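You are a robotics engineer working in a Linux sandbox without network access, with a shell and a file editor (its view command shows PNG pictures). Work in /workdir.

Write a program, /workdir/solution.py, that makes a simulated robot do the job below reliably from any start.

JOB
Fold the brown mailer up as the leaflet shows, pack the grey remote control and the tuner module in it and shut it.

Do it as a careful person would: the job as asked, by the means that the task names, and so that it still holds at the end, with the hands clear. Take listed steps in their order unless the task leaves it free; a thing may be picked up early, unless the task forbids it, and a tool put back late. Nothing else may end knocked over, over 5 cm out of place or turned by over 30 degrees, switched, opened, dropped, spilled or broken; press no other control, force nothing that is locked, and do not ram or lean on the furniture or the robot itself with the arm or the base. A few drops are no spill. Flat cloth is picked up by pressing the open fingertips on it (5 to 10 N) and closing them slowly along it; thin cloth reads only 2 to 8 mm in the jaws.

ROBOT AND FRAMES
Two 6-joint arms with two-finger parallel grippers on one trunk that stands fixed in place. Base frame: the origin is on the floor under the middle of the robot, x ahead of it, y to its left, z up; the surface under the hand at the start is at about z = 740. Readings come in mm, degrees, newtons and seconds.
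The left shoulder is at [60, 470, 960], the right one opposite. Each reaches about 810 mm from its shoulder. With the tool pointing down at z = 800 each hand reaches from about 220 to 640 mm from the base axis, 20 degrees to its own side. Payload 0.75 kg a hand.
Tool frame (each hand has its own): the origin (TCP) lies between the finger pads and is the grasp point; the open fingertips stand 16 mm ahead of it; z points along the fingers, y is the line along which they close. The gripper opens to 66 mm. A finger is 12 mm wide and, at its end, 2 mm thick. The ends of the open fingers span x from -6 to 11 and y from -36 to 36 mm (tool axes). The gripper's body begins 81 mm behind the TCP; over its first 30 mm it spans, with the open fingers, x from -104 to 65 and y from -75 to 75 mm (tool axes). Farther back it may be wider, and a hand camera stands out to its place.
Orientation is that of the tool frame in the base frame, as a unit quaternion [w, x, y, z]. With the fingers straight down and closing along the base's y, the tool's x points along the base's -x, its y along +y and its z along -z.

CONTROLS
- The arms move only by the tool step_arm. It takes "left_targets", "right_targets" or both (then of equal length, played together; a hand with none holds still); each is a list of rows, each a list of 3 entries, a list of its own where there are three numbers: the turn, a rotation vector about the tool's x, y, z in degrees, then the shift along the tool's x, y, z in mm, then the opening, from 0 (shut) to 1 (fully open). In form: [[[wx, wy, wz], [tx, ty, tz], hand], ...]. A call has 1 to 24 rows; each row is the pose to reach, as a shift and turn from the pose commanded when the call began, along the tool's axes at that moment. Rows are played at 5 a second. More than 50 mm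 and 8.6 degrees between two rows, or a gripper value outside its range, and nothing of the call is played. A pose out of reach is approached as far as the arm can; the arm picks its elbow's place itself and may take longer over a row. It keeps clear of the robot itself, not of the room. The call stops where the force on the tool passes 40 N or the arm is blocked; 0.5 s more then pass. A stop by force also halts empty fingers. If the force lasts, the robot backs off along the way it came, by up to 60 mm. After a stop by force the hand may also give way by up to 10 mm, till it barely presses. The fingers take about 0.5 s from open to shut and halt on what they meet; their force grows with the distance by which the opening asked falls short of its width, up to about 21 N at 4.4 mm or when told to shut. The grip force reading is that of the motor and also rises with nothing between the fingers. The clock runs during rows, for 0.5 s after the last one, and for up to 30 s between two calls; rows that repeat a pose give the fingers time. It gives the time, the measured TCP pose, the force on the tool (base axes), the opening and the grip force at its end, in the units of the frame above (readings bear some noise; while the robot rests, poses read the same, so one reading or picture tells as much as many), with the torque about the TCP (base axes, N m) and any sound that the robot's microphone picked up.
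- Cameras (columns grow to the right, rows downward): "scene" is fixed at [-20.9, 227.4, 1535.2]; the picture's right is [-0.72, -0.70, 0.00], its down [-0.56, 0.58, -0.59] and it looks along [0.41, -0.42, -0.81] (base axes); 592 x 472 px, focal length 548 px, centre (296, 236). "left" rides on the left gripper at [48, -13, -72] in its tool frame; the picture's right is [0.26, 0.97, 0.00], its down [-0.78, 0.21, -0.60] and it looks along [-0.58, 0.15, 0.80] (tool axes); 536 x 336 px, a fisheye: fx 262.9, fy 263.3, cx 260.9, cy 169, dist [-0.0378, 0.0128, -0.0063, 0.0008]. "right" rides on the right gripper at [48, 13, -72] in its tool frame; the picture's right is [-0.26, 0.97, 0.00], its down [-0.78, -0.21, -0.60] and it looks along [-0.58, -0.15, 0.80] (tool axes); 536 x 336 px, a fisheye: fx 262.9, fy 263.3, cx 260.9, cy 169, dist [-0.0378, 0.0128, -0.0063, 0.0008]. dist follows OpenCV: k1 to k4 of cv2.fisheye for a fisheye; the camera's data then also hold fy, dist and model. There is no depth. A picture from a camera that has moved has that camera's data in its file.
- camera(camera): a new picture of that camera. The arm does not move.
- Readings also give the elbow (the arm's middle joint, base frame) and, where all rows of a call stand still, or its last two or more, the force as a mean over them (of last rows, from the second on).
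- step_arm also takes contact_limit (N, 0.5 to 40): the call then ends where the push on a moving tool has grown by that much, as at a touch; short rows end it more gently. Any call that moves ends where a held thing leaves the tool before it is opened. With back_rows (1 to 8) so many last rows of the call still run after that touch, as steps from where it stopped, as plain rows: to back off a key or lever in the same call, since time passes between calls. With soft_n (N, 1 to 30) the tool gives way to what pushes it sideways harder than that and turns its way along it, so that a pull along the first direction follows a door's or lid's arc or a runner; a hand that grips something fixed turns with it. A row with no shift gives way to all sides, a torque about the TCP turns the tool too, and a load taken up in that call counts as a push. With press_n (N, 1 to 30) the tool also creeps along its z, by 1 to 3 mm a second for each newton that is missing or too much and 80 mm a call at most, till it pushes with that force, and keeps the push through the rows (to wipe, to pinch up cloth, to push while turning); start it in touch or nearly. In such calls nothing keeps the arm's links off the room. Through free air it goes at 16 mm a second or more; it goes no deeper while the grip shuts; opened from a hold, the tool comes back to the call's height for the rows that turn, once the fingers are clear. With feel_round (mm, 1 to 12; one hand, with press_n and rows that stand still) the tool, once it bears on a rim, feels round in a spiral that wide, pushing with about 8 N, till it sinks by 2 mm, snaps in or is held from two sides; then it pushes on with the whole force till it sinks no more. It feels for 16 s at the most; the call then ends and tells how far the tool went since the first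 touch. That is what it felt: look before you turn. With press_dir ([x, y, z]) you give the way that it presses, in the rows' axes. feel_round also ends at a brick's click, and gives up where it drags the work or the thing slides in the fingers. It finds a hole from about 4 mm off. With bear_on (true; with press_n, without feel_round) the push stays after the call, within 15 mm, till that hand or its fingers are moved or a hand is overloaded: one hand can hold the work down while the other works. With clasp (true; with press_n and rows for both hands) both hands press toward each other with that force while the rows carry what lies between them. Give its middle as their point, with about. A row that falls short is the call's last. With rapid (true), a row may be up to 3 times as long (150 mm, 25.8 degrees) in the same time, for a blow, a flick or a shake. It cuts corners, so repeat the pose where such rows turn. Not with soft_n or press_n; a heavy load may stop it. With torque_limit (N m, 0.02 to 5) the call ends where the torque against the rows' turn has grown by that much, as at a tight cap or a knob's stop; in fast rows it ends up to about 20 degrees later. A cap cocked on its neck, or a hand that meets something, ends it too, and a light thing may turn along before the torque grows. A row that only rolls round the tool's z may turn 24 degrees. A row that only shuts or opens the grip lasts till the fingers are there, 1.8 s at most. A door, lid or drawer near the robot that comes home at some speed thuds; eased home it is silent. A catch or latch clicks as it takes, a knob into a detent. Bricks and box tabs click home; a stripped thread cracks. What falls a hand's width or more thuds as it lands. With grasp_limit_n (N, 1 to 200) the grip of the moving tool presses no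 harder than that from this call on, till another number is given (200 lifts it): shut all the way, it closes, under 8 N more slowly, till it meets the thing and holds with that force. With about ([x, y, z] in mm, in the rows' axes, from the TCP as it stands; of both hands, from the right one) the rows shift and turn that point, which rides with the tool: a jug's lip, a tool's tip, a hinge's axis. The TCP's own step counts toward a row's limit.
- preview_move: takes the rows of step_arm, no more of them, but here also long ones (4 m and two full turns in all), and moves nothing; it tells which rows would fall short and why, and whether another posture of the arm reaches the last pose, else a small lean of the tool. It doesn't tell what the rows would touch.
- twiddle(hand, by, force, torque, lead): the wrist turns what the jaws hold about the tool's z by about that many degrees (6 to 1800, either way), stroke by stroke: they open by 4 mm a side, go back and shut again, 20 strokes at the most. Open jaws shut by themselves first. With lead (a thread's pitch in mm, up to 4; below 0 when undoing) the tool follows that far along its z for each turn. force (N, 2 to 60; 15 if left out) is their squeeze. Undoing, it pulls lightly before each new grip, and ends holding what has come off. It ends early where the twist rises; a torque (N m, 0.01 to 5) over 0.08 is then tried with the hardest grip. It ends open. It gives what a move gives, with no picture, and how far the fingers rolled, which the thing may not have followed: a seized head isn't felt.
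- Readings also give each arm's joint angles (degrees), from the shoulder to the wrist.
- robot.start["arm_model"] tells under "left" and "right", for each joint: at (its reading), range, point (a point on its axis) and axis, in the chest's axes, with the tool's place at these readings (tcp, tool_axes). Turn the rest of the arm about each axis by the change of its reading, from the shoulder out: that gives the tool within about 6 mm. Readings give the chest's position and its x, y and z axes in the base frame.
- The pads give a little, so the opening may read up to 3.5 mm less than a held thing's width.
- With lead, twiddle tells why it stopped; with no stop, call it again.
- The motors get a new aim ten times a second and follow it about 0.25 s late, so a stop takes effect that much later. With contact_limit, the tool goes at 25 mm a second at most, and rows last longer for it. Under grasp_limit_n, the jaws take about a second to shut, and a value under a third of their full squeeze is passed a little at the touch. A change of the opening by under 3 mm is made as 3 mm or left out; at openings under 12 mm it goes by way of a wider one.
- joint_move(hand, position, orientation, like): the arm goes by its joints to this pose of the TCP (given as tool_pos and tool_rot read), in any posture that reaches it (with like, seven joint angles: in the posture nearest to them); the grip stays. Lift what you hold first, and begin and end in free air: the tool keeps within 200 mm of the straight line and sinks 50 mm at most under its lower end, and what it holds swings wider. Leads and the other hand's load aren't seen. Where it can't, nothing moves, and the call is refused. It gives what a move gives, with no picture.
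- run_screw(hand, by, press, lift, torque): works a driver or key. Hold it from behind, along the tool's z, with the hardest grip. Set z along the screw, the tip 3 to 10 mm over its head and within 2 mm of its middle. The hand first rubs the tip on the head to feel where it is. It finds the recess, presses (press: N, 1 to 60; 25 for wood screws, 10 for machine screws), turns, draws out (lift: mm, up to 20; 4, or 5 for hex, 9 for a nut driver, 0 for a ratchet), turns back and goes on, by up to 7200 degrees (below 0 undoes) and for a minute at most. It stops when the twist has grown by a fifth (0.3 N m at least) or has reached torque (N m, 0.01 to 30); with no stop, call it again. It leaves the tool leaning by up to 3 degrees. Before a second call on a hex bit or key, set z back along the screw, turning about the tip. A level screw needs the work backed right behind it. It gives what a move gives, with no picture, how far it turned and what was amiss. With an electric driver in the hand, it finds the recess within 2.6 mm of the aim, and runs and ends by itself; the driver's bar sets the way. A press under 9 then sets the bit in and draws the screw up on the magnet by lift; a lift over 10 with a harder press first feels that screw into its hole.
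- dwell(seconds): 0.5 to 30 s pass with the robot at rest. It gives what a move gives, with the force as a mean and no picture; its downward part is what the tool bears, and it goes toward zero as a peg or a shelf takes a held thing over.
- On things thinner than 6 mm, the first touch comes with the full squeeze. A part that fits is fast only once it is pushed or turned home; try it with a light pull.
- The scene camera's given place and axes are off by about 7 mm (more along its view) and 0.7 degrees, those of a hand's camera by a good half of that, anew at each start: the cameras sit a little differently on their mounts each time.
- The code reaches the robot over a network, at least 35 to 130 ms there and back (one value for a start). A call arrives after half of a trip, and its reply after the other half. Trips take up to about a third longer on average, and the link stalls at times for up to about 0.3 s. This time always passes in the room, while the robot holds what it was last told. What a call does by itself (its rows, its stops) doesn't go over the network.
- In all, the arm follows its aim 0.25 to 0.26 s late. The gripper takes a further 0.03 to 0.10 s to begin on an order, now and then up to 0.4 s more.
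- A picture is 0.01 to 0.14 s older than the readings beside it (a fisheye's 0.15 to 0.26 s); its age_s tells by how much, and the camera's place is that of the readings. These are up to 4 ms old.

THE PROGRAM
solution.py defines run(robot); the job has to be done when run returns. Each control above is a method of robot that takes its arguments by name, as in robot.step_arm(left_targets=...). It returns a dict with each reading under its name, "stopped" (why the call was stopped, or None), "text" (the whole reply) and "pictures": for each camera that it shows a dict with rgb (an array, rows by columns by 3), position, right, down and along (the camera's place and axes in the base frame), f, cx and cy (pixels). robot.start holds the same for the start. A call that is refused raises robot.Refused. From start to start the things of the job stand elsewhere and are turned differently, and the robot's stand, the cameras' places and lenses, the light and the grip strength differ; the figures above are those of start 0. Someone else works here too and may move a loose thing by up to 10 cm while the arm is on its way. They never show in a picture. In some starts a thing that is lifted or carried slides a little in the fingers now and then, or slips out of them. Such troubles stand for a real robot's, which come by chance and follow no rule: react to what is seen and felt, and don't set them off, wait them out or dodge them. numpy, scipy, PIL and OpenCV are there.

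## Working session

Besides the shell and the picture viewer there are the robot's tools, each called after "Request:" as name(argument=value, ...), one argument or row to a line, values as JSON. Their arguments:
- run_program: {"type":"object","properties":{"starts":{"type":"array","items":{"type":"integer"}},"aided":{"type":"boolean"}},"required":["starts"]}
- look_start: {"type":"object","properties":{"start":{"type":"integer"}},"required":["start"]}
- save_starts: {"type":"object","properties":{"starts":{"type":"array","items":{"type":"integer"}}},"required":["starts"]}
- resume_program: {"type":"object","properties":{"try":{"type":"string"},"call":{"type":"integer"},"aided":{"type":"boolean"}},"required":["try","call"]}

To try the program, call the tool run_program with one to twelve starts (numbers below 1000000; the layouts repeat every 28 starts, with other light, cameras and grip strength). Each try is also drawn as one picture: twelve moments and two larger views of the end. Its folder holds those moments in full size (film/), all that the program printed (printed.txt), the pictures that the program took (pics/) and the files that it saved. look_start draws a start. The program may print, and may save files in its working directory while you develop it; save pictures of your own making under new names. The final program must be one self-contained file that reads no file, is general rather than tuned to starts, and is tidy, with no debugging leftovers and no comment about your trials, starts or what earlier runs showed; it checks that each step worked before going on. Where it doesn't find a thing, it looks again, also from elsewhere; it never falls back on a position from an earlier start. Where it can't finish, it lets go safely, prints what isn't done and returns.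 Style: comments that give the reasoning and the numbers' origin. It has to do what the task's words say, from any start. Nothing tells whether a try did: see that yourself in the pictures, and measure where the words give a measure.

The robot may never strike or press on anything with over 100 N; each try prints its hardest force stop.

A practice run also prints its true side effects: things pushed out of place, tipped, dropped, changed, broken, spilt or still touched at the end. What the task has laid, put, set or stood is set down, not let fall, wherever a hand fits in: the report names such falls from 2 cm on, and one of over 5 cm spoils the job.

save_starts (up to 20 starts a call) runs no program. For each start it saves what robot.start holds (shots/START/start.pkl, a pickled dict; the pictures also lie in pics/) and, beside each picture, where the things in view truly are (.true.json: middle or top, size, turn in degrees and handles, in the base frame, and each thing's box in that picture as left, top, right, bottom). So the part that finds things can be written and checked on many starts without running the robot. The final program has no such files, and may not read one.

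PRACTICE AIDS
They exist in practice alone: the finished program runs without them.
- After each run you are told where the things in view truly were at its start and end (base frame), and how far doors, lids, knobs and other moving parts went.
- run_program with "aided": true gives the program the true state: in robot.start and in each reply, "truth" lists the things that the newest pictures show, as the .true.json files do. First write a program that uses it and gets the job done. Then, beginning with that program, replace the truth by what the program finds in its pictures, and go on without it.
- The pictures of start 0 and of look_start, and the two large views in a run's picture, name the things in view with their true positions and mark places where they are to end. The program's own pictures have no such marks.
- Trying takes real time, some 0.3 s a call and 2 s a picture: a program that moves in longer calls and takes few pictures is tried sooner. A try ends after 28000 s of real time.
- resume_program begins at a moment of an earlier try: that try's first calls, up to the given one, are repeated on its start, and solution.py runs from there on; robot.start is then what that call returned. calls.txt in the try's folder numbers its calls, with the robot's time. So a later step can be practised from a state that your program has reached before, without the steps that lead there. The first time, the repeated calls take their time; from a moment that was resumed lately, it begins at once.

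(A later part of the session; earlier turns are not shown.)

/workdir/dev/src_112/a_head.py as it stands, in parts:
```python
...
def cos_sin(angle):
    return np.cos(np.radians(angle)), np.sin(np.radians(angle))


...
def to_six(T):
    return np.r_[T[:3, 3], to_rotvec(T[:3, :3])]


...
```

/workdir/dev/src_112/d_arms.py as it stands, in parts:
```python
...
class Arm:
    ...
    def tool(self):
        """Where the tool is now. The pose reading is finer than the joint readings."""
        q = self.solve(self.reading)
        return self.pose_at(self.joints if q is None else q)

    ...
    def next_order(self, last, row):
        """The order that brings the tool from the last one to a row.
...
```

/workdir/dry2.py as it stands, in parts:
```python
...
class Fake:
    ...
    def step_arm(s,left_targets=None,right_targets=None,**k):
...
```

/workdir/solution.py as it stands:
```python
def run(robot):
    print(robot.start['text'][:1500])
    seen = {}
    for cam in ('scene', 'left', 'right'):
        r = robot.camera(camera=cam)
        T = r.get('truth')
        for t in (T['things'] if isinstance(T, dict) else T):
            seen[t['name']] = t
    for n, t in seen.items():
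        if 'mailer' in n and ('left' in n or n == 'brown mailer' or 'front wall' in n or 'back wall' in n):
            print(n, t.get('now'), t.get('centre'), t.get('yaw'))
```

```bash
cd /workdir && cat src/g_fold.py
```

```text
# -------------------------------------------------------------------------------- folding the tray
# A crease of this card springs back fully from 12 degrees, and from more to about 0.58 of the
# excess. So a flap that is to stay upright is first folded nearly double.

HOLD = 12       # N on the floor panel: far more than it takes to bend a crease (2 to 3 N)
GENTLE = 4      # N against a flap's edge: enough to lift an ear by friction
RAISED = 14     # degrees from which a fingertip fits under a flap's edge


def sole(R, finger):
    """How far the lowest corner of a fingertip lies under the middle of its inner edge."""
    return -min((R @ (x, finger * y, 0))[2] for x in (-5.5, 5.5) for y in (0, 2))


def hold_floor(bench, arm, x=0, pitch=60):
    """Pin the floor panel with shut fingertips; the other hand looks whether they are on it."""
    R, before = aim(-90, pitch, 180), bench.B
    bench.travel(arm, bench.at(arm, (x, 42, 85), R))
    bench.go(arm, bench.at(arm, (x, 42, 10), R), mm=15)
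    bench.trace(arm, [bench.at(arm, (x, 42, 4), R, force=(0, 0, -HOLD * k)) for k in (.2, .4, .7, 1)])
    bench.survey(bench.other(arm))
    if not bench.is_near(before, 20, 8):
        raise Trouble('the mailer has been moved')


def let_go(bench, arm):
    bench.press(arm, .6 * HOLD, .3 * HOLD, 0)
    bench.rise(arm, 80)


def slide_tray(bench, arm, x, y):
    """Slide the mailer by the wall that the hand holds, and set it square."""
    goal = on_table(x, y, 0)
    bench.go(arm, Row(goal @ inv(bench.B) @ arm.row.pose, 0.0, -Z_AXIS), mm=5, deg=1.5, wait=1)
    bench.B = goal


def beside(bench, arm, x, y, z, pitch, grip=1.0, force=(0, 0, 0)):
    """The row for the outer finger's tip at a side flap; its jaws close across the flap's edge."""
    R = aim(-90, pitch, -90)
    return bench.at(arm, (x, y, z + sole(R, 1)), R, grip, 1, force)


def pry_up(bench, arm, x, edge, length, squeeze, top, depth):
    """Lift a side flap off the table by its edge, to the angle top.

    No finger fits under flat card. So the outer pad stands on the table, aiming depth under it; the
    jaws press it against the edge with a set force, and it rises, taking the edge along by friction.
    The inner finger stays in the air, and the other hand takes up the push.
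    """
    holder, hinge = bench.other(arm), edge - length

    def row(y, z, angle=0.0, push=0.0, grip=1.0):
        c, s = cos_sin(angle)
        return beside(bench, arm, x, y, z, 81, force=.75 * push * vec(0, -c, -s))._replace(grip=grip)

    def lifted(angle, push):
        c, s = cos_sin(angle)
        return row(hinge + length * c, length * s, angle, push, 0.0)

    def brace(rows, pushes, limit):
        """The card's friction on the mat bears a gentle push; the other hand takes up any more."""
        paths = {arm: rows}
        if squeeze > GENTLE:
            paths[holder] = [holder.row._replace(force=-HOLD * Z_AXIS - row(edge, 0, 0, push - GENTLE).force)
                             for push in pushes]
        bench.play(paths, grasp_limit_n=limit)

    bench.travel(arm, row(edge + 7, 80))
    bench.go(arm, row(edge + 7, 5), mm=15)
    bench.go(arm, row(edge + 7, -depth), row(edge + 2, -depth), mm=2)
    # While the card is flat, a hard push could buckle a crease upward; once the edge is up, it holds them down.
    bench.trace(arm, [row(edge, -depth, 0, k * GENTLE, 0.0) for k in (.3, .6, 1)], grasp_limit_n=GENTLE)
    bench.trace(arm, [lifted(angle, GENTLE) for angle in range(1, 8)])
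    pushes = np.linspace(GENTLE, squeeze, 4)[1:]
    brace([lifted(7, push) for push in pushes], pushes, squeeze)
    bench.trace(arm, [lifted(angle, squeeze) for angle in range(8, top + 1)])
    y, z = vec(hinge, 0) + length * vec(*cos_sin(top))
    brace([row(y, z + 1, top, squeeze / 2), row(y + 5, z + 3)], ((squeeze + GENTLE) / 2, GENTLE), 200)
    bench.go(arm, row(edge + 7, z + 3), mm=15)


def crease_ear(bench, arm, name, depth):
    """Fold an ear in to 160 degrees, from where it springs back upright."""
    end, flat = 1 if 'back' in name else -1, bench.angles[name] < 30

    def row(y, z, angle=0):
        # The hand stands upright at the front, where the deck is near; at the back it leans to reach.
        return beside(bench, arm, 82 * end, y, z, np.interp(angle, (80, 140), (65 if end > 0 else 80, 80)), .8)

    def under(angle):
        (c, s), r = cos_sin(angle), np.interp(angle, (10, 45), (48, 42))
        return row(EAR_Y + r * c + HALF * s, r * s - HALF * c, angle)

    bench.expect(name, 86)
    if flat:
        pry_up(bench, arm, 82 * end, 143, 53, GENTLE, 53, depth)
    else:
        bench.travel(arm, beside(bench, arm, 82 * end, 150, 80, 80))
    bench.go(arm, row(149, 6), row(138, 7), *map(under, range(20, 161, 10)), mm=10, wait=2)
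    bench.go(arm, row(80, 45, 160), row(100, 70, 160), row(100, 110, 160))


def bend_inner(bench, arm, depth):
    """Bend an inner side wall up, so that a finger fits under it; its crease is twice an ear's length."""
    bench.expect(f'{arm.name} inner', 20, 45)
    pry_up(bench, arm, -3, 221, 60, 9, 46, depth)
    bench.rise(arm, 80)


def prepare_side(bench, arm):
    """Crease both ears of a side, and bend its inner wall."""
    holder, inner = bench.other(arm), f'{arm.name} inner'
    ears = f'{arm.name} back ear', f'{arm.name} front ear'
    if not bench.is_near(bench.home, 20, 6):
        bring_blank(bench)
    hold_floor(bench, holder)
    for depth in (1.5, 3, 2, 4):
        for ear in ears:
            if bench.angles[ear] < 75:
                crease_ear(bench, arm, ear, depth)
        if bench.angles[inner] < RAISED:
            bend_inner(bench, arm, depth)
        bench.survey(arm)
        if bench.angles[inner] >= RAISED and all(bench.angles[ear] >= 75 for ear in ears):
            bench.park(arm)
            let_go(bench, holder)
            return bench.park(holder)
    raise Trouble(f'the flaps on the {arm.name} could not be lifted')


def prepare_left(bench):
    prepare_side(bench, bench.left)


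def prepare_right(bench):
    prepare_side(bench, bench.right)


def tilt_wall(bench, name):
    """Bend the back or the front wall up by its right ear, so that a finger fits under it."""
    left, right = bench.arms
    end, R, pinch = (1, aim(0, 96), (36, 36)) if name == 'back' else (-1, aim(0, 76), (30, 38))
    point = vec((WALL_X + pinch[0]) * end, EAR_Y + 1, HALF + pinch[1]) + 10 * R[:, 2]

    def row(angle, grip=0.0, over=0):
        T = turn_about((WALL_X * end, 0, HALF), -end * Y_AXIS, angle) @ pose(point, R)
        return bench.at(right, T[:3, 3] + (0, 0, over), T[:3, :3], grip)

    hold_floor(bench, left)
    for _ in range(3):
        now = bench.angles[name]
        bench.expect(name, 18, 42)
        bench.travel(right, row(now, .4, 60))
        bench.go(right, row(now, .4), mm=15, wait=1)
        bench.grip(right, 0.0, grasp_limit_n=200)
        # Beyond 54 degrees the hand's camera would meet the other ear.
        bench.trace(right, map(row, [*np.arange(now, 54, 3), 54, 54, 49, 44, 39, 34]))
        bench.grip(right, .3)
        bench.rise(right, 70)
        bench.survey(right)
        if bench.angles[name] > 8:
            bench.park(right)
            let_go(bench, left)
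            return bench.park(left)
    raise Trouble(f'the {name} wall could not be lifted')


def tilt_back(bench):
    if not bench.is_near(bench.home, 20, 6):
        bring_blank(bench)
    tilt_wall(bench, 'back')


def tilt_front(bench):
    # With the lid off the table there is room under the leaning leaflet.
    if not bench.is_near(on_table(WORK_X, WORK_Y, 0), 9, 4):
        slide_blank(bench, on_table(WORK_X, WORK_Y, 0))
    tilt_wall(bench, 'front')


def raise_front(bench, arm):
    """Push the front wall upright with one finger, and end holding it between both."""
    def row(x, z, grip=1.0, upright=0.0, force=0.0):
        R = rot(X_AXIS, -15 * upright) @ aim(0, 84 + 6 * upright, -90)
        return bench.at(arm, (x, 44, z + sole(aim(0, 84, -90), 1)), R, grip, 1, (force, 0, 0))

    def under(angle, r, grip=1.0):
        c, s = cos_sin(angle)
        return row(-WALL_X - r * c - HALF * s, max(r * s - HALF * c, 0), grip, np.interp(angle, (30, 90), (0, 1)),
                   grip * np.interp(angle, (0, 30, 90), (1, 1.6, 2.5)))

    bench.expect('front', 87)
    bench.travel(arm, row(-125, 80))
    bench.go(arm, row(-125, 4), mm=15, wait=1)
    bench.go(arm, row(-112, 4), mm=4)
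    bench.trace(arm, [under(a, np.interp(a, (0, 50), (56, 46))) for a in (*range(6, 31, 3), *range(35, 91, 5))])
    bench.trace(arm, [under(90, r, grip) for r, grip in ((43, .8), (40, .6), (38, .4), (36, .2), (36, 0), (36, 0))])


def astride(bench, arm, x, z, pitch, grip, y=EAR_Y + 1):
    """The row for fingers that reach in over the front wall, one on each side of a side wall."""
    R = aim(0, pitch, 180)
    return bench.at(arm, (x, y, z + sole(R, 0)), R, grip)


def prop_front(bench, arm):
    """Stand the open fingers astride the front ear: they pin the floor and keep the front wall up."""
    bench.travel(arm, astride(bench, arm, 0, 100, 56, .4))
    bench.go(arm, astride(bench, arm, 10, 35, 48, .4), astride(bench, arm, 23, 9, 44, .4), mm=12, wait=1)
    bench.go(arm, astride(bench, arm, 26, CARD, 44, .4), mm=3, wait=1)
    # The wall springs back with 2 N. Were it to lean out by 5 degrees, its ear would block the side wall's top.
    bench.trace(arm, [arm.row._replace(force=bench.B[:3, :3] @ (2 * k, 0, -12 * k)) for k in (.25, .5, .75, 1)])


def raise_back(bench, arm):
    """Raise the back wall by the lid's far end, where it takes least force, till its ear is in the other hand."""
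    holder, start = bench.other(arm), bench.angles['back']

    def row(angle, inward, away=(0, 0, 0)):
        # The lower finger goes under the tuck from the side, and the hand rolls as the lid rises.
        share = np.interp(angle, (16, 90), (0, 1))
        point = vec(WALL_X + 200, 78.5, 0) + inward * vec(.33, -.82, -.47)
        R = aim(-68 - 4 * share, 28, -62 + 52 * share)
        return bench.at(arm, apply(turn_about((WALL_X, 0, HALF), -Y_AXIS, angle), point) + away, R, 1.0, 1)

    bench.expect('back', 87)
    bench.travel(arm, row(start - 3, -25, (0, 0, 60)))
    bench.go(arm, row(start - 3, 16, (0, 35, 0)), row(start - 3, 16), mm=12)
    # The lid's own crease gives by some degrees, so the push goes on to 96.
    bench.trace(arm, [row(a, np.interp(a, (start, start + 20), (16, 32))) for a in np.linspace(start, 96, 31)])
    bench.trace(holder, [holder.row._replace(grip=0.0)] * 3, grasp_limit_n=200)
    bench.go(arm, row(86, 32), row(86, -25), mm=10)


def check_upright(bench, arm, name):
    bench.expect(name, 87)
    bench.survey(arm, (ASIDE, ABOVE))
    if bench.angles[name] < 78:
        raise Trouble(f'the {name} wall does not stand')


def at_side(bench, arm, y, z, pitch, width=0.0, force=(0, 0), finger=-1, x=-22, lean=12):
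    """The row for the inner (or outer) finger's tip at a side wall; the hand leans forward to miss the lid."""
    R = aim(-90, pitch, -90) @ rot(Y_AXIS, -lean)
    return bench.at(arm, (x, y, z), R, width / OPEN, finger, (0, *force))


def on_outer(angle, r, off=0.0):
    """y and z of a point r up the outer wall when it stands at an angle, and off its middle plane outward."""
    c, s = cos_sin(angle)
    return SIDE_Y + r * c + off * s, HALF + r * s - off * c


def crease_top(bench, arm):
    """Bend the crease between the outer wall and its narrow top, and the outer wall's own.

    A crease is weaker once it has been bent, so a mere push would only bend the inner wall further.
    Pinched together with the top, it cannot.
    """
    place = dict(x=-34, lean=9)     # with more lean the wrist would come straight on the way

    def under(y, z, width):
        return at_side(bench, arm, y, z, 50, width, finger=1, **place)

    def pinching(outer, pitch, deep=-1.5, width=0.0):
        y, z = on_outer(outer, TOP_Y - SIDE_Y) - deep * vec(*cos_sin(pitch))
        return at_side(bench, arm, y, z, pitch, width, finger=0, **place)

    # The outer finger slides under the bent inner wall as far as the top, and lifts the side by it.
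    bench.travel(arm, under(240, 45, 44))
    bench.go(arm, under(228, 7, 44), mm=12, wait=1)
    bench.go(arm, under(190, 7, 44), under(154, 6, 44), mm=4)
    bench.trace(arm, [under(*on_outer(angle, 59, HALF), 30) for angle in range(8, 36, 3)]
                + [under(*on_outer(35, 59, HALF), width) for width in (24, 18, 12, 6)])
    bench.trace(arm, [pinching(35, 50, 2)] * 3, grasp_limit_n=200)
    if arm.width < CARD / 3:
        raise Trouble('the side wall is not between the fingers')
    bench.trace(arm, [pinching(*p) for p in np.linspace((35, 50, 2), (6, 105, -1.5), 16)] + [pinching(6, 105)] * 2)
    bench.angles.update({f'{arm.name} top': 47.0, f'{arm.name} outer': 40.0})
    bench.trace(arm, [pinching(*p) for p in np.linspace((6, 105), (86, 105), 21)]
                + [pinching(*p) for p in np.linspace((86, 105), (50, 100), 8)])
    bench.go(arm, pinching(50, 100, -1.5, 30), wait=2)
    bench.go(arm, pinching(50, 100, -125, 30), mm=15)


def between(bench, arm, station):
    """The row for a station: y and z of the inner fingertip, of the outer one, and of the force."""
    y, z, outer_y, outer_z, *force = station
    across = outer_y - y, z - outer_z
    return at_side(bench, arm, y, z, np.degrees(np.arctan2(*across)), norm(across), force)


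def steer_tips(bench, arm, *stations):
    bench.trace(arm, [between(bench, arm, station) for a, b in zip(stations, stations[1:])
                      for station in np.linspace(a, b, 5)[1:]])


def roll_side(bench, arm):
    """Stand the outer wall up, swing the inner one down over the ears, and close the jaws on both.

    The inner finger bears on the inner wall 15 mm from its crease. If an earlier try has left that
    wall bent further, it passes over it and the outer finger does the pushing. Neither has to slide
    on the card, where the pads would stick.
    """
    def outside(y, z):
        return between(bench, arm, first + vec(y, z, y, z, 0, 0))

    # The wrist's swing dips by 35 mm, so it is made well over the inner wall's edge (108 mm up).
    # That wall may lean out, so the fingers come down beside it and then go in along themselves.
    first = vec(156, 44, 182, 14, 0, 0)
    bench.travel(arm, outside(30, 120))
    bench.go(arm, outside(30, 24), outside(0, 0), mm=15)
    # The stations follow the card's folding section: first the outer wall rises, then the inner one
    # comes down, and last the jaws close.
    steer_tips(bench, arm, first, (141, 60, 167, 29, 0, 0), (124, 70.5, 150, 39.5, -1, 0),
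               (104, 76, 129.5, 44.5, -1, 0), (89.5, 77, 112.5, 54, -1.5, 0), (75, 74.5, 96, 57.5, -1.5, -1),
               (73, 65, 97, 55, -1, -3), (73, 54, 98, 50, -1, -3), (68, 40, 98, 40, 0, 0), (65, 29, 96, 33, 0, 0),
               (73, 28.5, 95, 32, 0, 0), (80, 30.5, 95, 32, 0, 0), (87, 33, 95, 32, 0, 0))


def seat_tabs(bench, arm):
    """Slide the shut jaws down both walls, which draws the tabs into their slots."""
    def row(z, pitch=90, force=0.0):
        return at_side(bench, arm, 90.5, z, pitch, force=(0, -force))

    bench.trace(arm, [row(32, pitch) for pitch in (83, 83, 86, 90, 90)])
    bench.trace(arm, [row(z, force=min(12, 3 * (32 - z))) for z in (31, *range(30, 17, -2), 18)], grasp_limit_n=14)
    bench.trace(arm, [Row(arm.tool() @ pose((0, 0, -3)), .4)] * 3, grasp_limit_n=200)
    bench.rise(arm, 60)


def press_top(bench, arm):
    """Press on the inner edge of the wall's top, which takes the tabs their last two millimetres."""
    bench.travel(arm, at_side(bench, arm, 88, 120, 90))
    bench.go(arm, at_side(bench, arm, 88, 80, 90), at_side(bench, arm, 88, 69, 90), mm=6, wait=1)
    bench.trace(arm, [at_side(bench, arm, 88, 65, 90, force=(0, -force)) for force in (3, 6, 9, 12, 15, 17, 17)])
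    bench.rise(arm, 60)


def lock_side(bench, arm):
    """Roll a side wall over its ears till both tabs click; a new try goes on from how the wall is found."""
    outer, top, inner = (f'{arm.name} {part}' for part in ('outer', 'top', 'inner'))
    bench.clicks = 0
    for _ in range(4):
        _, y, z = arm.mirror @ apply(panel_frames(bench.angles)[inner], (0, 221 * arm.sign, 0))
        try:
            if y > 185:     # the inner wall's edge is still too far out for roll_side to get behind it
                if z < 12:
                    bend_inner(bench, arm, 2.5)
                crease_top(bench, arm)
            roll_side(bench, arm)
            seat_tabs(bench, arm)
        except Trouble:
            bench.back_out(arm)
        # The creases on both sides of the top are too near each other to be told apart.
        bench.angles[inner] = 0.0
        bench.expect(top, 70, 144)
        bench.expect(outer, 90 if bench.clicks else 50, 90)
        bench.survey(arm, (ASIDE, ABOVE))
        if bench.angles[outer] > 78:        # only its tabs can keep it up
            press_top(bench, arm)
            if bench.clicks >= 2:
                bench.settle((outer, top, inner, f'{arm.name} front ear', f'{arm.name} back ear'), 90)
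                return bench.park(arm)
    raise Trouble(f'the tabs of the {arm.name} wall did not click home')


def fold_right(bench):
    """Raise the front and back walls; the left hand keeps them up till the right side locks them."""
    left, right = bench.arms
    if 'right outer' in bench.settled:
        return
    hold_floor(bench, left, 22, 66)
    raise_front(bench, right)
    let_go(bench, left)
    if not bench.is_near(on_table(WORK_X, WORK_Y, 0), 18, 6):
        bench.park(left)
        slide_tray(bench, right, WORK_X, WORK_Y)
    check_upright(bench, left, 'front')
    prop_front(bench, left)
    bench.grip(right, .3)
    bench.rise(right, 70)
    check_upright(bench, right, 'front')
    raise_back(bench, right)
    check_upright(bench, right, 'back')
    lock_side(bench, right)
    bench.go(left, Row(left.row.pose, .4), wait=2)
    bench.rise(left, 90)
    bench.go(left, astride(bench, left, -10, 130, 60, .4))
    bench.park(left)


def fold_left(bench):
    """The right hand holds the tray by its finished wall while the left one rolls the other."""
    left, right = bench.arms

    def row(x, z, pitch=50):
        return astride(bench, right, x, z, pitch, .45, 89)

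    if 'left outer' in bench.settled:
        return
    bench.survey(right)
    bench.travel(right, row(-6, 100, 58))
    bench.go(right, row(6, 40, 53), row(18, 9), mm=12, wait=1)
    # The left hand's body will reach 363 mm out, and the neighbour's things begin 35 mm beyond the mat.
    aside = np.clip(bench.left_edge - 335, -70, WORK_Y)
    if not bench.is_near(on_table(WORK_X, aside, 0), 12, 3):
        bench.grip(right, 0.0, grasp_limit_n=200)
        slide_tray(bench, right, WORK_X, aside)
        bench.go(right, row(18, 9), wait=2)
    bench.go(right, row(18, CARD), mm=3, wait=1)
    bench.press(right, 3, 6, 10, 13)
    bench.grip(right, 0.0, grasp_limit_n=200)
    bench.survey(left, (ASIDE, ABOVE))
    lock_side(bench, left)
    bench.settle(('front', 'back'), 90)
    bench.press(right, 8, 4, 1)
    slide_tray(bench, right, WORK_X, WORK_Y)
    bench.go(right, Row(right.row.pose, .45), wait=2)
    bench.go(right, row(6, 40, 53), row(-6, 110, 58), mm=15)
    bench.park(right)
```

```bash
cd /workdir && cat src/h_pack.py; ls runs | tail -12; sed -n 140,185p runs/121_start132/calls.txt
```

```text
# ------------------------------------------------------------------------------------- packing
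# The lid stands over the back wall, so a hand only gets into the tray leaning toward the front.
# Both goods therefore go in at the back, and the first is drawn forward to make room.

INSIDE = ((-35, 90, 190, -80, 85, 0), (-45, 60, 200, -40, 88, 0))      # poses that see the tray's floor


def leaning(bench, turn, x, z, lean, grip=0.0, force=(0, 0, 0)):
    """The row for fingertips in the tray's middle plane, with the jaws closing from front to back."""
    R = rot(Y_AXIS, -lean) @ aim(turn, 90)
    return Row(bench.B @ pose(vec(x, 0, z) - TIP[2] * R[:, 2], R), grip, bench.B[:3, :3] @ force)


def leaning_turn(bench, arm):
    return max((90, -90), key=lambda turn: arm.margin(leaning(bench, turn, 16, 10, 22).pose))


def has_card(arm):
    """The pads give, so one layer of card reads 1 to 3 mm."""
    return .8 < arm.width < 2 * CARD


def at_front(bench, arm, x, y, z, grip):
    return bench.at(arm, (x, y, z), aim(-90, 85), grip)


def hold_front(bench, arm, x, y):
    """Pinch the front wall from above, slide the tray to x and y by it, and press it down."""
    bench.survey(arm)
    bench.travel(arm, at_front(bench, arm, -75, 220, 100, .45))
    bench.go(arm, *(at_front(bench, arm, x, 28, z, .45) for x, z in ((-75, 90), (-57, 72), (-57, 38))), mm=15, wait=1)
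    bench.grip(arm, 0.0, grasp_limit_n=200)
    if not has_card(arm):
        raise Trouble('the front wall is not between the fingers')
    slide_tray(bench, arm, x, y)
    bench.press(arm, 3, 6, 8)


def free_front(bench, arm):
    bench.press(arm, 4, 0)
    bench.grip(arm, .4)
    bench.go(arm, *(at_front(bench, arm, *point, .4) for point in ((-57, 28, 72), (-75, 28, 90), (-75, 220, 100))))
    bench.park(arm)


def put_in(bench, arm, name, x, lean, extra):
    """Set a good down in the tray at x; its lower edge is 5 mm plus extra over the fingers' reach."""
    bench.survey(arm)
    if not bench.is_near(on_table(WORK_X, WORK_Y, 0), 30, 10):
        hold_front(bench, arm, WORK_X, WORK_Y)
        free_front(bench, arm)
        bench.survey(arm)
    bench.park(arm)
    arm = pick(bench, name)
    turn, width = leaning_turn(bench, arm), GOODS[name][0]
    z = CARD + 5 + width / 2 * cos_sin(lean)[1] + extra

    def row(height, grip=0.0):
        # Going down half as slanted as the hand leans keeps both fingers clear of the walls.
        return leaning(bench, turn, x - (height - z) * np.tan(np.radians(lean)) / 2, height, lean, grip)

    carry(bench, arm, arm.line([Row(pose(90 * Z_AXIS) @ arm.row.pose, 0.0)], mm=15))
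    carry(bench, arm, arm.swing(Row(pose(230 * arm.sign * Y_AXIS) @ row(120).pose, 0.0)))
    carry(bench, arm, arm.line([row(120), row(z + 8)], mm=15))
    bench.go(arm, row(z), mm=3, wait=1)
    del bench.goods[name]
    arm.load = None
    bench.grip(arm, (width + 8) / OPEN)
    bench.go(arm, row(z + 25, arm.row.grip), mm=8)
    bench.go(arm, row(130, arm.row.grip), mm=15)
    return arm


def find_inside(bench, view, name, x_range):
    """How far back in the tray a good lies."""
    allowed = Plan.cover([apply(bench.B, [(x_range[i], y, 0) for i, y in ((0, -55), (1, -55), (1, 55), (0, 55))])])
    score, T = find_block([view], GOODS[name], allowed, CARD)
    T, fit = fit_block(view, pose(CARD * Z_AXIS) @ T, GOODS[name])
    if score < .5 or fit.share < .3:
        raise Trouble(f'the {name} is not in the mailer')
    return (inv(bench.B) @ T)[0, 3]


def shift_tuner(bench, arm, start, end):
    """Move the tuner from one x to another: pushed from behind if the lid lets the hand, else drawn by its top."""
    turn, top = leaning_turn(bench, arm), CARD + GOODS['tuner module'][2]

    def row(x, z, force=(0, 0, 0)):
        # The lean keeps the hand clear of the lid at the back, and the fingers of the front wall ahead.
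        return leaning(bench, turn, x, z, np.interp(x, (-18, 27), (15, 26)), force=force)

    if end < start < -5:
        # The slanting finger meets the tuner's upper edge with its tip 28 mm from the middle.
        start, end, z, force = start + 33, end + 28, top - 6, (0, 0, 0)
    else:
        spot = 12 if start < end else 6
        start, end, z, force = start + spot, end + spot, top - 1, (.7 * np.sign(end - start), 0, -3)
    bench.travel(arm, row(-12, 130))
    bench.go(arm, row(max(start - 6, -18), z + 25), mm=15)
    bench.go(arm, row(start, z), mm=4, wait=1)
    bench.trace(arm, [row(x, z, force) for x in (start, *np.linspace(start, end, 12))])
    bench.go(arm, row(end - 2, 60), row(-12, 130), mm=12)


def settle_tuner(bench, arm, search, wanted):
    """Look for the tuner within one range of x and bring it into another; returns the last view."""
    for _ in range(7):
        view = bench.survey(arm, INSIDE)
        x = find_inside(bench, view, 'tuner module', search)
        if wanted[0] < x < wanted[1]:
            return view
        shift_tuner(bench, arm, x, np.mean(wanted))
    raise Trouble('the tuner module could not be brought to its place in the mailer')


def pack(bench, name, *place):
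    """Put a good in, unless an earlier try did; returns a hand to look into the tray with."""
    return put_in(bench, hand_for(bench, name), name, *place) if name in bench.goods else bench.right


def pack_tuner(bench):
    arm = pack(bench, 'tuner module', 16, 22, 0)
    settle_tuner(bench, arm, (-36, 36), (-30, -16))     # leaves 45 mm or more for the remote
    bench.park(arm)


def pack_remote(bench):
    arm = pack(bench, 'remote control', 28, 27, 3)
    # The opening fingers push the tuner forward, but the tuck has to come down in front of it.
    find_inside(bench, settle_tuner(bench, arm, (-36, -5), (-29, -8)), 'remote control', (5, 36))
    bench.park(arm)


# ------------------------------------------------------------------------------ shutting the lid

SHUT_X = 360        # the lid's top is reached only this near


def crease_tuck(bench, arm):
    """Pinch the tuck from the side and roll it to 127 degrees; it springs back to about 60.

    Much more would slacken the tuck, whose spring is what holds the shut lid down.
    """
    def row(angle, y=53, grip=0.0):
        # The lid is drawn back meanwhile, so that the tuck's edge misses the hand that holds the tray.
        lid = np.interp(angle, (70, 127), (bench.angles['lid'], -12))
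        T = panel_frames({**bench.angles, 'lid': lid, 'tuck': angle})['tuck']
        T = T @ pose((TUCK_X + 35, y, 0), aim(-90, 0, 90))
        return bench.at(arm, T[:3, 3], T[:3, :3], grip)

    now = bench.angles['tuck']
    bench.expect('tuck', now)
    bench.travel(arm, row(now, 170, .6))
    bench.go(arm, row(now, 53, .6), mm=15, wait=1)
    bench.grip(arm, 0.0, grasp_limit_n=200)
    bench.trace(arm, map(row, [*np.arange(now, 127, 4.5), 127, 127, *range(120, 65, -6)]))
    # From above the bent tuck is seen edge-on, so its having stayed in the jaws is the better proof.
    if not has_card(arm):
        raise Trouble('the tuck is not between the fingers')
    bench.settle(['tuck'], 60)
    bench.grip(arm, .4)
    bench.go(arm, row(66, 170, .4), mm=15)


def crease_wing(bench, arm):
    """Sweep a wing round with one fingertip and press it flat on the lid; it springs back to square."""
    lid, name = panel_frames(bench.angles)['lid'], f'{arm.name} wing'

    def row(out, ahead, grip=1.0, force=(0, 0)):
        # Low on the wing, so that the push bends the wing's crease and not the lid's.
        T = lid @ pose((LID_X + 57, WING_Y + out, ahead), aim(-90, 0, -90) @ rot(Y_AXIS, 15))
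        return bench.at(arm, T[:3, 3], T[:3, :3], grip, -1, lid[:3, :3] @ (0, *force))

    def behind(angle):
        (c, s), r = cos_sin(angle), np.interp(angle, (30, 90), (45, 39))
        give = np.interp(angle, (0, 25, 50, 100), (0, 6, 6, 0))         # the lid yields to the push
        return row(r * c + 2 * s, r * s - 2 * c + give, force=(-s, c))

    bench.expect(name, 91)
    bench.travel(arm, Row(pose(50 * Z_AXIS) @ row(130, -22).pose, 1.0))
    bench.go(arm, row(80, -22), row(45, -22), mm=15)
    bench.trace(arm, map(behind, range(-20, 143, 6)))
    bench.trace(arm, [row(-32, HALF + 33 * g, g) for g in (.8, .6, .4, .2, .1, 0, 0, 0)], grasp_limit_n=10)
    bench.trace(arm, [row(-32, HALF + 33 * g, g) for g in (.3, .6, 1)]
                + [row(*p) for p in ((-20, 42), (0, 45), (20, 42), (40, 40), (70, 40), (100, 40))], grasp_limit_n=200)


def crease_lid(bench, arm, y):
    """Crease the wing on this hand's side, and the tuck, while the other hand holds the tray at y."""
    holder, wing = bench.other(arm), f'{arm.name} wing'
    hold_front(bench, holder, SHUT_X, y)
    bench.survey(arm, (ASIDE, ABOVE))
    if 'tuck' not in bench.settled:
        crease_tuck(bench, arm)
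    if bench.angles[wing] < 78:
        crease_wing(bench, arm)
    bench.park(arm)
    free_front(bench, holder)
    bench.survey(holder)
    bench.park(holder)
    if bench.angles[wing] < 78:
        raise Trouble(f'the {wing} does not stay folded')


def crease_right(bench):
    crease_lid(bench, bench.right, 0)


def crease_left(bench):
    # The left hand will lie level, 12 cm over the table, and has to clear the neighbour's things.
    crease_lid(bench, bench.left, min(bench.left_edge - 305, 0))


def outside(bench, arm, name, r, lid, tuck, R, force=0.0, off=0.0):
    """The row for shut fingertips on the outside of the lid or the tuck, r from its crease."""
    T = panel_frames({'back': 90, 'lid': lid, 'tuck': tuck})[name]
    inward = T[:3, 2]
    corner = abs(inward @ R[:, :2]) @ (5.5, 2)      # their end, 11 by 4 mm, touches with a corner
    return bench.at(arm, apply(T, (PANELS[name][1][0] + r, 0, -HALF - corner - off)), R, force=force * inward)


def tuck_in(bench):
    """Fold the tuck under and tip the lid, till the tuck is behind the front wall; then press the lid home.

    The tuck's edge clears that wall only if it is bent by 104 degrees when the lid passes 60; 120
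    leaves 15 mm to spare. The left fingertips bend the tuck, near its edge where that takes least
    force. The right ones tip the lid, at the height where both pushes on the light box about cancel.
    """
    left, right = bench.arms
    slid, trim = np.zeros(3), np.zeros(3)

    def on_tuck(lid, tuck, r, force=0.0, off=0.0):
        R = aim(-20, np.interp(lid + tuck, (100, 165), (70, 55)))
        row = outside(bench, left, 'tuck', r, lid, tuck, R, force, off)
        return row._replace(pose=pose(slid + trim) @ row.pose)

    def on_lid(lid, r, force=0.0, off=0.0):
        return outside(bench, right, 'lid', r, lid, 0, aim(-121, 43, 45), force, off)

    def step(start, end, arms):
        paths = {left: [], right: []}
        for lid, tuck, on_left, on_right in np.linspace(start, end, 6)[1:]:
            bend = 1.55 * max(tuck - 62, 0) / on_left       # the tuck's spring, in N mm a degree
            backward = -bend * cos_sin(lid + tuck)[0]
            paths[left].append(on_tuck(lid, tuck, on_left, bend))
            # The right hand takes that push, beyond the table's friction, and as much again for the lid's spring.
            paths[right].append(on_lid(lid, on_right, 2 * max(backward - .3, 0)))
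        bench.play({arm: paths[arm] for arm in arms})
        # The left arm yields by up to 6 mm a newton here, so most of what it falls short is added to its rows.
        trim[:] += .6 * (apply(left.row.pose, TIP) - trim - apply(left.tool(), TIP))

    def follow_box(lid, tuck):
        """If the box slides all the same, the left hand has to go with it, or the tuck unbends."""
        view, B, angles = bench.look(left), pose(slid) @ bench.B, {**bench.angles, 'lid': lid, 'tuck': tuck}
        for _ in range(2):
            B, angles, fit = fit_mailer(view, B, angles, {'lid': 10, 'tuck': 10})
        if fit.count > 40 and fit.share > .5:
            slid[:] += ((B - bench.B)[:3, 3] - slid).clip(-12, 12)

    # The lid's and the tuck's angle, and how far from their creases the left and the right hand touch them.
    stations = vec((0, 63, 45, 62), (5, 78, 45, 62), (10, 94, 45, 62), (19, 104, 45, 62), (28, 113, 45, 62),
                   (35, 117, 45, 62), (42, 120, 45, 62), (49, 120, 45, 62), (56, 120, 44, 62), (62, 120, 37, 62),
                   (67, 117, 32, 62))
    alone = 2           # steps of the left hand before the lid leans enough for the right to get at it
    if bench.angles['lid'] > 25:
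        # After a miss the lid rests half shut, and must not sink further till the tuck is bent.
        alone, stations[:, 3] = 0, np.interp(stations[:, 0], (28, 49), (16, 62))
    stations[:, 0] = stations[:, 0].clip(bench.angles['lid'])
    bench.travel(left, Row(pose((0, 100, 10)) @ on_tuck(*stations[0, :3], 0, 30).pose, 0.0))
    for off in (16, 7):
        bench.go(left, on_tuck(*stations[0, :3], 0, off), mm=12)
    for start, end in zip(stations[:alone], stations[1:]):
        step(start, end, [left])
    lid, r = stations[alone, [0, 3]]
    bench.travel(right, Row(pose((0, -130, 60)) @ on_lid(lid, r, 0, 22).pose, 0.0))
    bench.go(right, on_lid(lid, r, 0, 22), mm=12)
    bench.go(right, on_lid(lid, r), mm=6)
    for start, end in zip(stations[alone:], stations[alone + 1:]):
        follow_box(*start[:2])
        step(start, end, bench.arms)
    # The left fingertips, now just over the front wall, stay till the tuck's edge is well down behind it.
    bench.play({left: [on_tuck(67, 111, 32, 1.8)], right: [on_lid(lid, 62, 5) for lid in (69, 71, 73, 75)]})
    bench.play({left: [on_tuck(67, 100, 32, 0, off) for off in (0, 8, 16, 25, 35)],
                right: [on_lid(lid, 62, 5) for lid in (76, 78, 80, 82, 85)]})
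    bench.trace(right, [on_lid(90, 62, force) for force in (6, 7, 8, 8, 6, 3, 0)])
    bench.play({arm: arm.line([Row(pose(90 * Z_AXIS) @ arm.row.pose, 0.0)]) for arm in bench.arms})
    bench.park(*bench.arms)


def press_lid(bench, arm):
    """Press on the lid near its front; returns how far it then stands over the walls."""
    def row(force, off=0):
        return outside(bench, arm, 'lid', 92, 90, 90, aim(-60, 85), force, off)

    bench.travel(arm, row(0, 70))
    bench.go(arm, row(0, 15), mm=15)
    bench.trace(arm, [row(0, off) for off in (12, 9, 6, 3, 0)] + [row(force) for force in (2, 4, 6, 6)])
    height = (arm.tool() - arm.row.pose)[2, 3]
    bench.rise(arm, 70)
    return height


def check_lid(bench):
    """A lid whose tuck has missed springs back to about 50 degrees, which shows best from the side."""
    bench.expect('lid', 90, 90)
    bench.angles['tuck'] = 90.0
    bench.survey(bench.right, ((-20, 170, 150, -90, 65, 0), ASIDE))
    if bench.angles['lid'] < 75:
        bench.expect('tuck', 50)
        raise Trouble('the lid did not stay shut')


def shut_lid(bench):
    if bench.angles['lid'] < 75:
        if not bench.is_near(on_table(SHUT_X, bench.B[1, 3], 0), 14, 5) and bench.angles['lid'] < 20:
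            hold_front(bench, bench.right, SHUT_X, 0)
            free_front(bench, bench.right)
        bench.survey(bench.left, (ASIDE, ABOVE))
        bench.park(bench.left)
        bench.doubts['lid'] = np.linspace(0, 90, 13)
        tuck_in(bench)
    check_lid(bench)
    if press_lid(bench, bench.right) > 7:
        raise Trouble('something keeps the lid from shutting fully')
    check_lid(bench)
    bench.park(bench.right)


# ----------------------------------------------------------------------------------- the whole job

# Each step begins and ends with the hands parked, and goes on from how it finds things.
STEPS = ((set_up, 'find the mailer'),
         (make_room, 'lay it within reach'),
         (prepare_left, 'crease the flaps on the left'),
         (prepare_right, 'crease the flaps on the right'),
         (tilt_back, 'lift the back wall'),
         (tilt_front, 'lift the front wall'),
         (fold_right, 'raise these walls and lock the right side over their ears'),
         (fold_left, 'lock the left side'),
         (pack_tuner, 'pack the tuner module'),
         (pack_remote, 'pack the remote control'),
         (crease_right, 'fold the tuck and the right wing'),
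         (crease_left, 'fold the left wing'),
         (shut_lid, 'shut the lid'))


def retreat(bench):
    """Let go safely from wherever a step ended; a hand that holds the mailer down goes last."""
    for arm in sorted(bench.arms, key=lambda arm: arm not in bench.movers):
        for _ in range(3):
            with suppress(Trouble, bench.robot.Refused):
                if holds(arm):
                    put_back(bench, arm)
                bench.back_out(arm)
                bench.park(arm)
                break


def take_stock(bench):
    """See how things stand after a step that went wrong."""
    for name in ('front', 'back'):
        if not bench.settled and bench.angles[name] > 45:
            bench.expect(name, 48)      # it was only held up, and has sprung back
    if bench.sightings:
        bench.survey(bench.right)
        bench.park(bench.right)
    for arm in bench.arms:
        if arm.load and not holds(arm):
            name, arm.load = arm.load, None
            try:
                locate_goods(bench, [name])
            except Trouble:
                del bench.goods[name]       # not on the table: the packing looks for it in the tray
            bench.park(*bench.arms)


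def attempt(bench, step):
    """Try a step up to four times; returns why the last try failed, or None."""
    for tries in range(4):
        try:
            if tries:
                take_stock(bench)
            return step(bench)
        except (Trouble, bench.robot.Refused) as trouble:
            why = trouble
            retreat(bench)
        if any(map(holds, bench.arms)):
            break       # any further move would open the hand in mid-air
    return why


def run(robot):
    bench = Bench(robot)
    for done, (step, _) in enumerate(STEPS):
        why = attempt(bench, step)
        if why:
            print(f'Gave up: {why}. Not done: {"; ".join(task for _, task in STEPS[done:])}.')
            return
    print('The mailer is folded, packed and shut.')
119_start102
119_start105
119_start43
120_start104
121_start107
121_start108
121_start109
121_start130
121_start132
121_start143
122_start132
123_start132
140 254.2 s step_arm
141 256.2 s step_arm
142 257.4 s step_arm
143 262.8 s step_arm
144 267.8 s step_arm
145 268.8 s step_arm
146 269.8 s step_arm
147 275.2 s step_arm
148 277.0 s step_arm
149 278.6 s step_arm
150 280.4 s step_arm
151 282.4 s step_arm
152 283.5 s step_arm
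153 285.5 s step_arm
154 286.9 s step_arm
155 288.1 s step_arm
156 290.1 s step_arm
157 292.0 s step_arm
158 293.8 s step_arm
159 294.6 s joint_move
160 295.8 s step_arm
161 297.8 s step_arm
162 299.7 s step_arm
163 304.2 s step_arm
164 305.0 s joint_move
165 307.6 s step_arm
166 307.6 s camera
167 310.4 s step_arm
168 314.9 s step_arm
169 316.7 s step_arm
170 318.1 s step_arm
171 321.1 s step_arm
172 321.1 s camera
173 323.5 s step_arm
174 325.2 s step_arm
175 327.3 s step_arm
176 328.6 s step_arm
177 330.5 s step_arm
178 331.7 s step_arm
179 332.9 s step_arm
180 334.9 s step_arm
181 336.9 s step_arm
182 338.7 s step_arm
183 339.4 s joint_move
184 340.6 s step_arm
185 342.6 s step_arm
```

Request:
resume_program(
  try="121_start132",
  call=154,
  aided=true,
)

```text
start 132: the program ran to its end; ended at 287 s after 3 calls; force stops 1, the hardest at 40 N; side effects: none; picture: runs/124_start132/film.png
truly, at the start (base frame, mm): brown mailer middle [378.0, -158.0, 741.0], turned -57.0 degrees; grey remote control middle [566.0, -400.0, 749.0], turned 11.0 degrees; brown mailer inside top [381.0, -156.0, 743.0], turned -57.0 degrees; tuner module middle [533.0, 161.0, 748.0], turned 36.0 degrees; brown mailer right front ear middle [369.0, -301.0, 741.0], turned to -0.0 degrees (shut 90.0, open 0.0); brown mailer right outer wall middle [445.0, -262.0, 741.0], turned to -0.0 degrees (shut 90.0, open 0.0); brown mailer right wall top middle [464.0, -290.0, 741.0], turned to 0.0 degrees (shut 90.0, open 0.0); brown mailer right inner wall middle [482.0, -318.0, 741.0], turned to 0.0 degrees (shut 90.0, open 0.0); caddy middle [480.0, 483.0, 754.0], turned -90.0 degrees; brown mailer front wall middle [305.0, -205.0, 741.0], turned to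 0.0 degrees (shut 90.0, open 0.0); brown mailer right back ear middle [512.0, -208.0, 741.0], turned to 0.0 degrees (shut 90.0, open 0.0); brown mailer back wall middle [451.0, -111.0, 741.0], turned to -0.0 degrees (shut 90.0, open 0.0); lens brush middle [375.0, 327.0, 789.0], turned -90.0 degrees; air blower middle [450.0, 327.0, 796.0], turned -90.0 degrees; brown mailer left front ear middle [243.0, -109.0, 741.0], turned to -0.0 degrees (shut 90.0, open 0.0); brown mailer right lid wing middle [580.0, -151.0, 741.0], turned to 0.0 degrees (shut 90.0, open 0.0)
truly, at the end (base frame, mm): brown mailer middle [384.0, -21.0, 741.0], turned -88.0 degrees; grey remote control middle [570.0, -420.0, 749.0], turned -5.0 degrees; brown mailer inside top [388.0, -21.0, 743.0], turned -88.0 degrees; tuner module middle [554.0, 201.0, 748.0], turned 6.0 degrees; brown mailer left inner wall middle [378.0, 170.0, 743.0], turned to 0.5 degrees (shut 90.0, open 0.0); brown mailer left wall top middle [379.0, 137.0, 742.0], turned to 0.8 degrees (shut 90.0, open 0.0); brown mailer left outer wall middle [380.0, 103.0, 742.0], turned to 0.6 degrees (shut 90.0, open 0.0); brown mailer right outer wall middle [388.0, -145.0, 741.0], turned to 0.0 degrees (shut 90.0, open 0.0); brown mailer front wall middle [297.0, -23.0, 742.0], turned to 0.3 degrees (shut 90.0, open 0.0); brown mailer back wall middle [471.0, -18.0, 742.0], turned to 0.1 degrees (shut 90.0, open 0.0); brown mailer right front ear middle [302.0, -138.0, 742.0], turned to 0.3 degrees (shut 90.0, open 0.0); brown mailer right back ear middle [473.0, -133.0, 742.0], turned to 0.2 degrees (shut 90.0, open 0.0); brown mailer right wall top middle [389.0, -178.0, 742.0], turned to 0.2 degrees (shut 90.0, open 0.0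); brown mailer left back ear middle [466.0, 76.0, 766.0], turned to 81.1 degrees (shut 90.0, open 0.0); brown mailer left front ear middle [295.0, 70.0, 766.0], turned to 82.5 degrees (shut 90.0, open 0.0); brown mailer right inner wall middle [390.0, -212.0, 742.0], turned to -0.0 degrees (shut 90.0, open 0.0)
truly, parts that move: brown mailer right front ear turns from 90 (shut) to 0 (open) degrees: -0 at the start, -0 to 0.3 on the way, 0.3 at the end; brown mailer right outer wall turns from 90 (shut) to 0 (open) degrees: -0 at the start, -0 to -0 on the way, 0 at the end; brown mailer right wall top turns from 90 (shut) to 0 (open) degrees: 0 at the start, 0 to 0.4 on the way, 0.2 at the end; brown mailer right inner wall turns from 90 (shut) to 0 (open) degrees: 0 at the start, 0 to 0 on the way, -0 at the end; brown mailer front wall turns from 90 (shut) to 0 (open) degrees: 0 at the start, 0 to 0.3 on the way, 0.3 at the end; brown mailer right back ear turns from 90 (shut) to 0 (open) degrees: 0 at the start, 0 to 0.2 on the way, 0.2 at the end; brown mailer back wall turns from 90 (shut) to 0 (open) degrees: -0 at the start, -0 to 0.1 on the way, 0.1 at the end; brown mailer left front ear turns from 90 (shut) to 0 (open) degrees: -0 at the start, -0 to 160.3 on the way, 82.5 at the end
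t: 286.9
left_tool_pos: [379.1, 180.4, 766.5]
left_tool_rot: [-0.013, -0.046, 0.995, -0.091]
left_ft_force: [-0.5, 1.1, 0.0]
left_torque: [-0.08, -0.13, 0.07]
left_grip_width: 52.4
left_grasp_force: 0.1
left_joint angles: [38.1, 31.6, 0.0, 106.0, 14.7, 37.6, 32.0]
left_elbow: [223.9, 342.0, 1184.0]
right_tool_pos: [380.4, -59.8, 759.4]
right_tool_rot: [-0.175, 0.665, 0.702, 0.185]
right_ft_force: [-1.9, -1.6, 0.7]
right_torque: [0.01, -0.24, -0.09]
right_grip_width: 0.0
right_grasp_force: 0.1
right_joint angles: [44.2, 40.4, 0.0, 95.9, 45.1, 30.0, 94.0]
right_elbow: [232.0, -303.2, 1150.0]
left joints allow a turn about the tool's z of: [200.0, -140.0]
right joints allow a turn about the tool's z of: [80.0, -270.0]
chest position: [0.2, 0.1, 959.8]
chest axes: [[1.0, 0.0, 0.0], [0.0, 1.0, 0.0], [0.0, 0.0, 1.0]]
stops so far: 1, the hardest at 40 N
stopped in row 3 (right hand): the force on the tool passed its limit at 40 N (the readings are from after the stop); the commanded pose is now the measured one
brown mailer None [384.0, -20.0, 742.0] -88.0
brown mailer left inner wall 0.5 [378.0, 171.0, 743.0] None
brown mailer left wall top 0.8 [379.0, 137.0, 742.0] None
brown mailer left outer wall 0.6 [380.0, 104.0, 742.0] None
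brown mailer front wall 0.3 [297.0, -23.0, 742.0] None
brown mailer back wall 0.1 [471.0, -18.0, 742.0] None
brown mailer left back ear 81.1 [467.0, 76.0, 766.0] None
brown mailer left front ear 82.5 [296.0, 70.0, 766.0] None
```

Request:
resume_program(
  try="121_start132",
  call=153,
  aided=true,
)

```text
start 132: the program ran to its end; ended at 286 s after 3 calls; force stops 0; side effects: mailer is still touched; mailer left inner is still touched; picture: runs/125_start132/film.png
truly, at the start (base frame, mm): brown mailer middle [378.0, -158.0, 741.0], turned -57.0 degrees; grey remote control middle [566.0, -400.0, 749.0], turned 11.0 degrees; brown mailer inside top [381.0, -156.0, 743.0], turned -57.0 degrees; tuner module middle [533.0, 161.0, 748.0], turned 36.0 degrees; brown mailer right front ear middle [369.0, -301.0, 741.0], turned to -0.0 degrees (shut 90.0, open 0.0); brown mailer right outer wall middle [445.0, -262.0, 741.0], turned to -0.0 degrees (shut 90.0, open 0.0); brown mailer right wall top middle [464.0, -290.0, 741.0], turned to 0.0 degrees (shut 90.0, open 0.0); brown mailer right inner wall middle [482.0, -318.0, 741.0], turned to 0.0 degrees (shut 90.0, open 0.0); caddy middle [480.0, 483.0, 754.0], turned -90.0 degrees; brown mailer front wall middle [305.0, -205.0, 741.0], turned to 0.0 degrees (shut 90.0, open 0.0); brown mailer right back ear middle [512.0, -208.0, 741.0], turned to 0.0 degrees (shut 90.0, open 0.0); brown mailer back wall middle [451.0, -111.0, 741.0], turned to -0.0 degrees (shut 90.0, open 0.0); lens brush middle [375.0, 327.0, 789.0], turned -90.0 degrees; air blower middle [450.0, 327.0, 796.0], turned -90.0 degrees; brown mailer left front ear middle [243.0, -109.0, 741.0], turned to -0.0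 degrees (shut 90.0, open 0.0); brown mailer right lid wing middle [580.0, -151.0, 741.0], turned to 0.0 degrees (shut 90.0, open 0.0)
truly, at the end (base frame, mm): brown mailer middle [382.0, -13.0, 741.0], turned -89.0 degrees; grey remote control middle [570.0, -420.0, 749.0], turned -5.0 degrees; brown mailer inside top [386.0, -13.0, 743.0], turned -89.0 degrees; tuner module middle [554.0, 201.0, 748.0], turned 6.0 degrees; brown mailer left inner wall middle [379.0, 178.0, 745.0], turned to -0.0 degrees (shut 90.0, open 0.0); brown mailer left wall top middle [379.0, 144.0, 744.0], turned to 0.3 degrees (shut 90.0, open 0.0); brown mailer left outer wall middle [380.0, 111.0, 742.0], turned to 1.8 degrees (shut 90.0, open 0.0); brown mailer right outer wall middle [385.0, -137.0, 742.0], turned to 0.0 degrees (shut 90.0, open 0.0); brown mailer front wall middle [296.0, -15.0, 742.0], turned to 0.0 degrees (shut 90.0, open 0.0); brown mailer back wall middle [470.0, -12.0, 741.0], turned to 0.0 degrees (shut 90.0, open 0.0); brown mailer right front ear middle [299.0, -130.0, 742.0], turned to 0.0 degrees (shut 90.0, open 0.0); brown mailer right wall top middle [385.0, -171.0, 742.0], turned to 0.4 degrees (shut 90.0, open 0.0); brown mailer right back ear middle [470.0, -127.0, 742.0], turned to 0.0 degrees (shut 90.0, open 0.0); brown mailer left back ear middle [466.0, 82.0, 766.0], turned to 81.3 degrees (shut 90.0, open 0.0); brown mailer left front ear middle [295.0, 78.0, 766.0], turned to 82.7 degrees (shut 90.0, open 0.0); brown mailer right inner wall middle [386.0, -204.0, 742.0], turned to -0.0 degrees (shut 90.0, open 0.0)
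truly, parts that move: brown mailer right front ear turns from 90 (shut) to 0 (open) degrees: -0 at the start, -0 to -0 on the way, 0 at the end; brown mailer right outer wall turns from 90 (shut) to 0 (open) degrees: -0 at the start, -0 to -0 on the way, 0 at the end; brown mailer right wall top turns from 90 (shut) to 0 (open) degrees: 0 at the start, 0 to 0.4 on the way, 0.4 at the end; brown mailer right inner wall turns from 90 (shut) to 0 (open) degrees: 0 at the start, 0 to 0 on the way, -0 at the end; brown mailer front wall turns from 90 (shut) to 0 (open) degrees: 0 at the start, 0 to 0.1 on the way, 0 at the end; brown mailer right back ear turns from 90 (shut) to 0 (open) degrees: 0 at the start, 0 to 0 on the way, 0 at the end; brown mailer back wall turns from 90 (shut) to 0 (open) degrees: -0 at the start, -0 to -0 on the way, 0 at the end; brown mailer left front ear turns from 90 (shut) to 0 (open) degrees: -0 at the start, -0 to 160.3 on the way, 82.7 at the end
t: 285.5
left_tool_pos: [380.0, 182.4, 765.6]
left_tool_rot: [-0.011, -0.043, 0.995, -0.088]
left_ft_force: [2.0, 7.5, -6.0]
left_torque: [0.0, -0.16, 0.03]
left_grip_width: 58.7
left_grasp_force: 3.8
left_joint angles: [38.0, 31.6, 0.0, 106.1, 14.0, 37.5, 32.1]
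left_elbow: [223.9, 342.0, 1184.0]
right_tool_pos: [379.4, -59.5, 758.7]
right_tool_rot: [-0.173, 0.662, 0.706, 0.184]
right_ft_force: [-3.3, -4.4, 21.6]
right_torque: [0.07, 0.03, 0.0]
right_grip_width: 0.0
right_grasp_force: 19.4
right_joint angles: [44.4, 40.4, 0.0, 95.9, 44.6, 29.9, 94.1]
right_elbow: [231.0, -302.2, 1150.0]
left joints allow a turn about the tool's z of: [200.0, -140.0]
chest position: [-0.1, 0.2, 959.8]
chest axes: [[1.0, 0.0, 0.0003], [0.0, 1.0, -0.0001], [-0.0003, 0.0001, 1.0]]
brown mailer None [382.0, -13.0, 741.0] -89.0
brown mailer left inner wall -0.0 [379.0, 178.0, 745.0] None
brown mailer left wall top 0.3 [379.0, 144.0, 744.0] None
brown mailer left outer wall 1.8 [380.0, 111.0, 742.0] None
brown mailer front wall 0.0 [296.0, -15.0, 742.0] None
brown mailer back wall 0.0 [470.0, -12.0, 741.0] None
brown mailer left back ear 81.3 [466.0, 82.0, 766.0] None
brown mailer left front ear 82.7 [295.0, 78.0, 766.0] None
```

```bash
cd /workdir && cat > dev/brace_tail.py <<'EOF'


def run(robot):
    r = robot.start
    L, R = Arm('left', 1, r), Arm('right', -1, r)
    def show(tag, r):
        print(tag, r['stopped'], 'L', r['left_tool_pos'], r['left_ft_force'], r['left_grip_width'], r['left_grasp_force'], 'R', r['right_tool_pos'], r['right_ft_force'], r['right_joint angles'])
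    def rows(arm, forces, grip):
        T0 = arm.tool()
        o0 = arm.next_order(arm.order, Row(T0, grip, forces[0]))
        out = []
        for f in forces[1:]:
            o = arm.next_order(o0, Row(T0, grip, f))
            s = to_six(inv(o0.command) @ o.command).tolist()
            out.append([s[3:], s[:3], grip])
        return out
    pushes = (4, 5.67, 7.33, 9)
    c, s = cos_sin(7)
    lr = rows(L, [.75 * p * vec(0, -c, -s) for p in pushes], 0.0)
    rr = rows(R, [vec(0, .75 * (p - 4), -12) for p in pushes], 0.0)
    print(np.round([x[0] + x[1] for x in lr], 2)); print(np.round([x[0] + x[1] for x in rr], 2))
    show('start', r)
    if MODE == 'both':
        show('both', robot.step_arm(left_targets=lr, right_targets=rr, grasp_limit_n=9))
    elif MODE == 'right first':
        show('right', robot.step_arm(right_targets=rr))
        show('left', robot.step_arm(left_targets=lr, grasp_limit_n=9))
    elif MODE == 'left':
        show('left', robot.step_arm(left_targets=lr, grasp_limit_n=9))
EOF
cat src/[a-d]_*.py dev/brace_tail.py > solution.py; echo "MODE = 'right first'" >> solution.py
```

```text
(no output)
```

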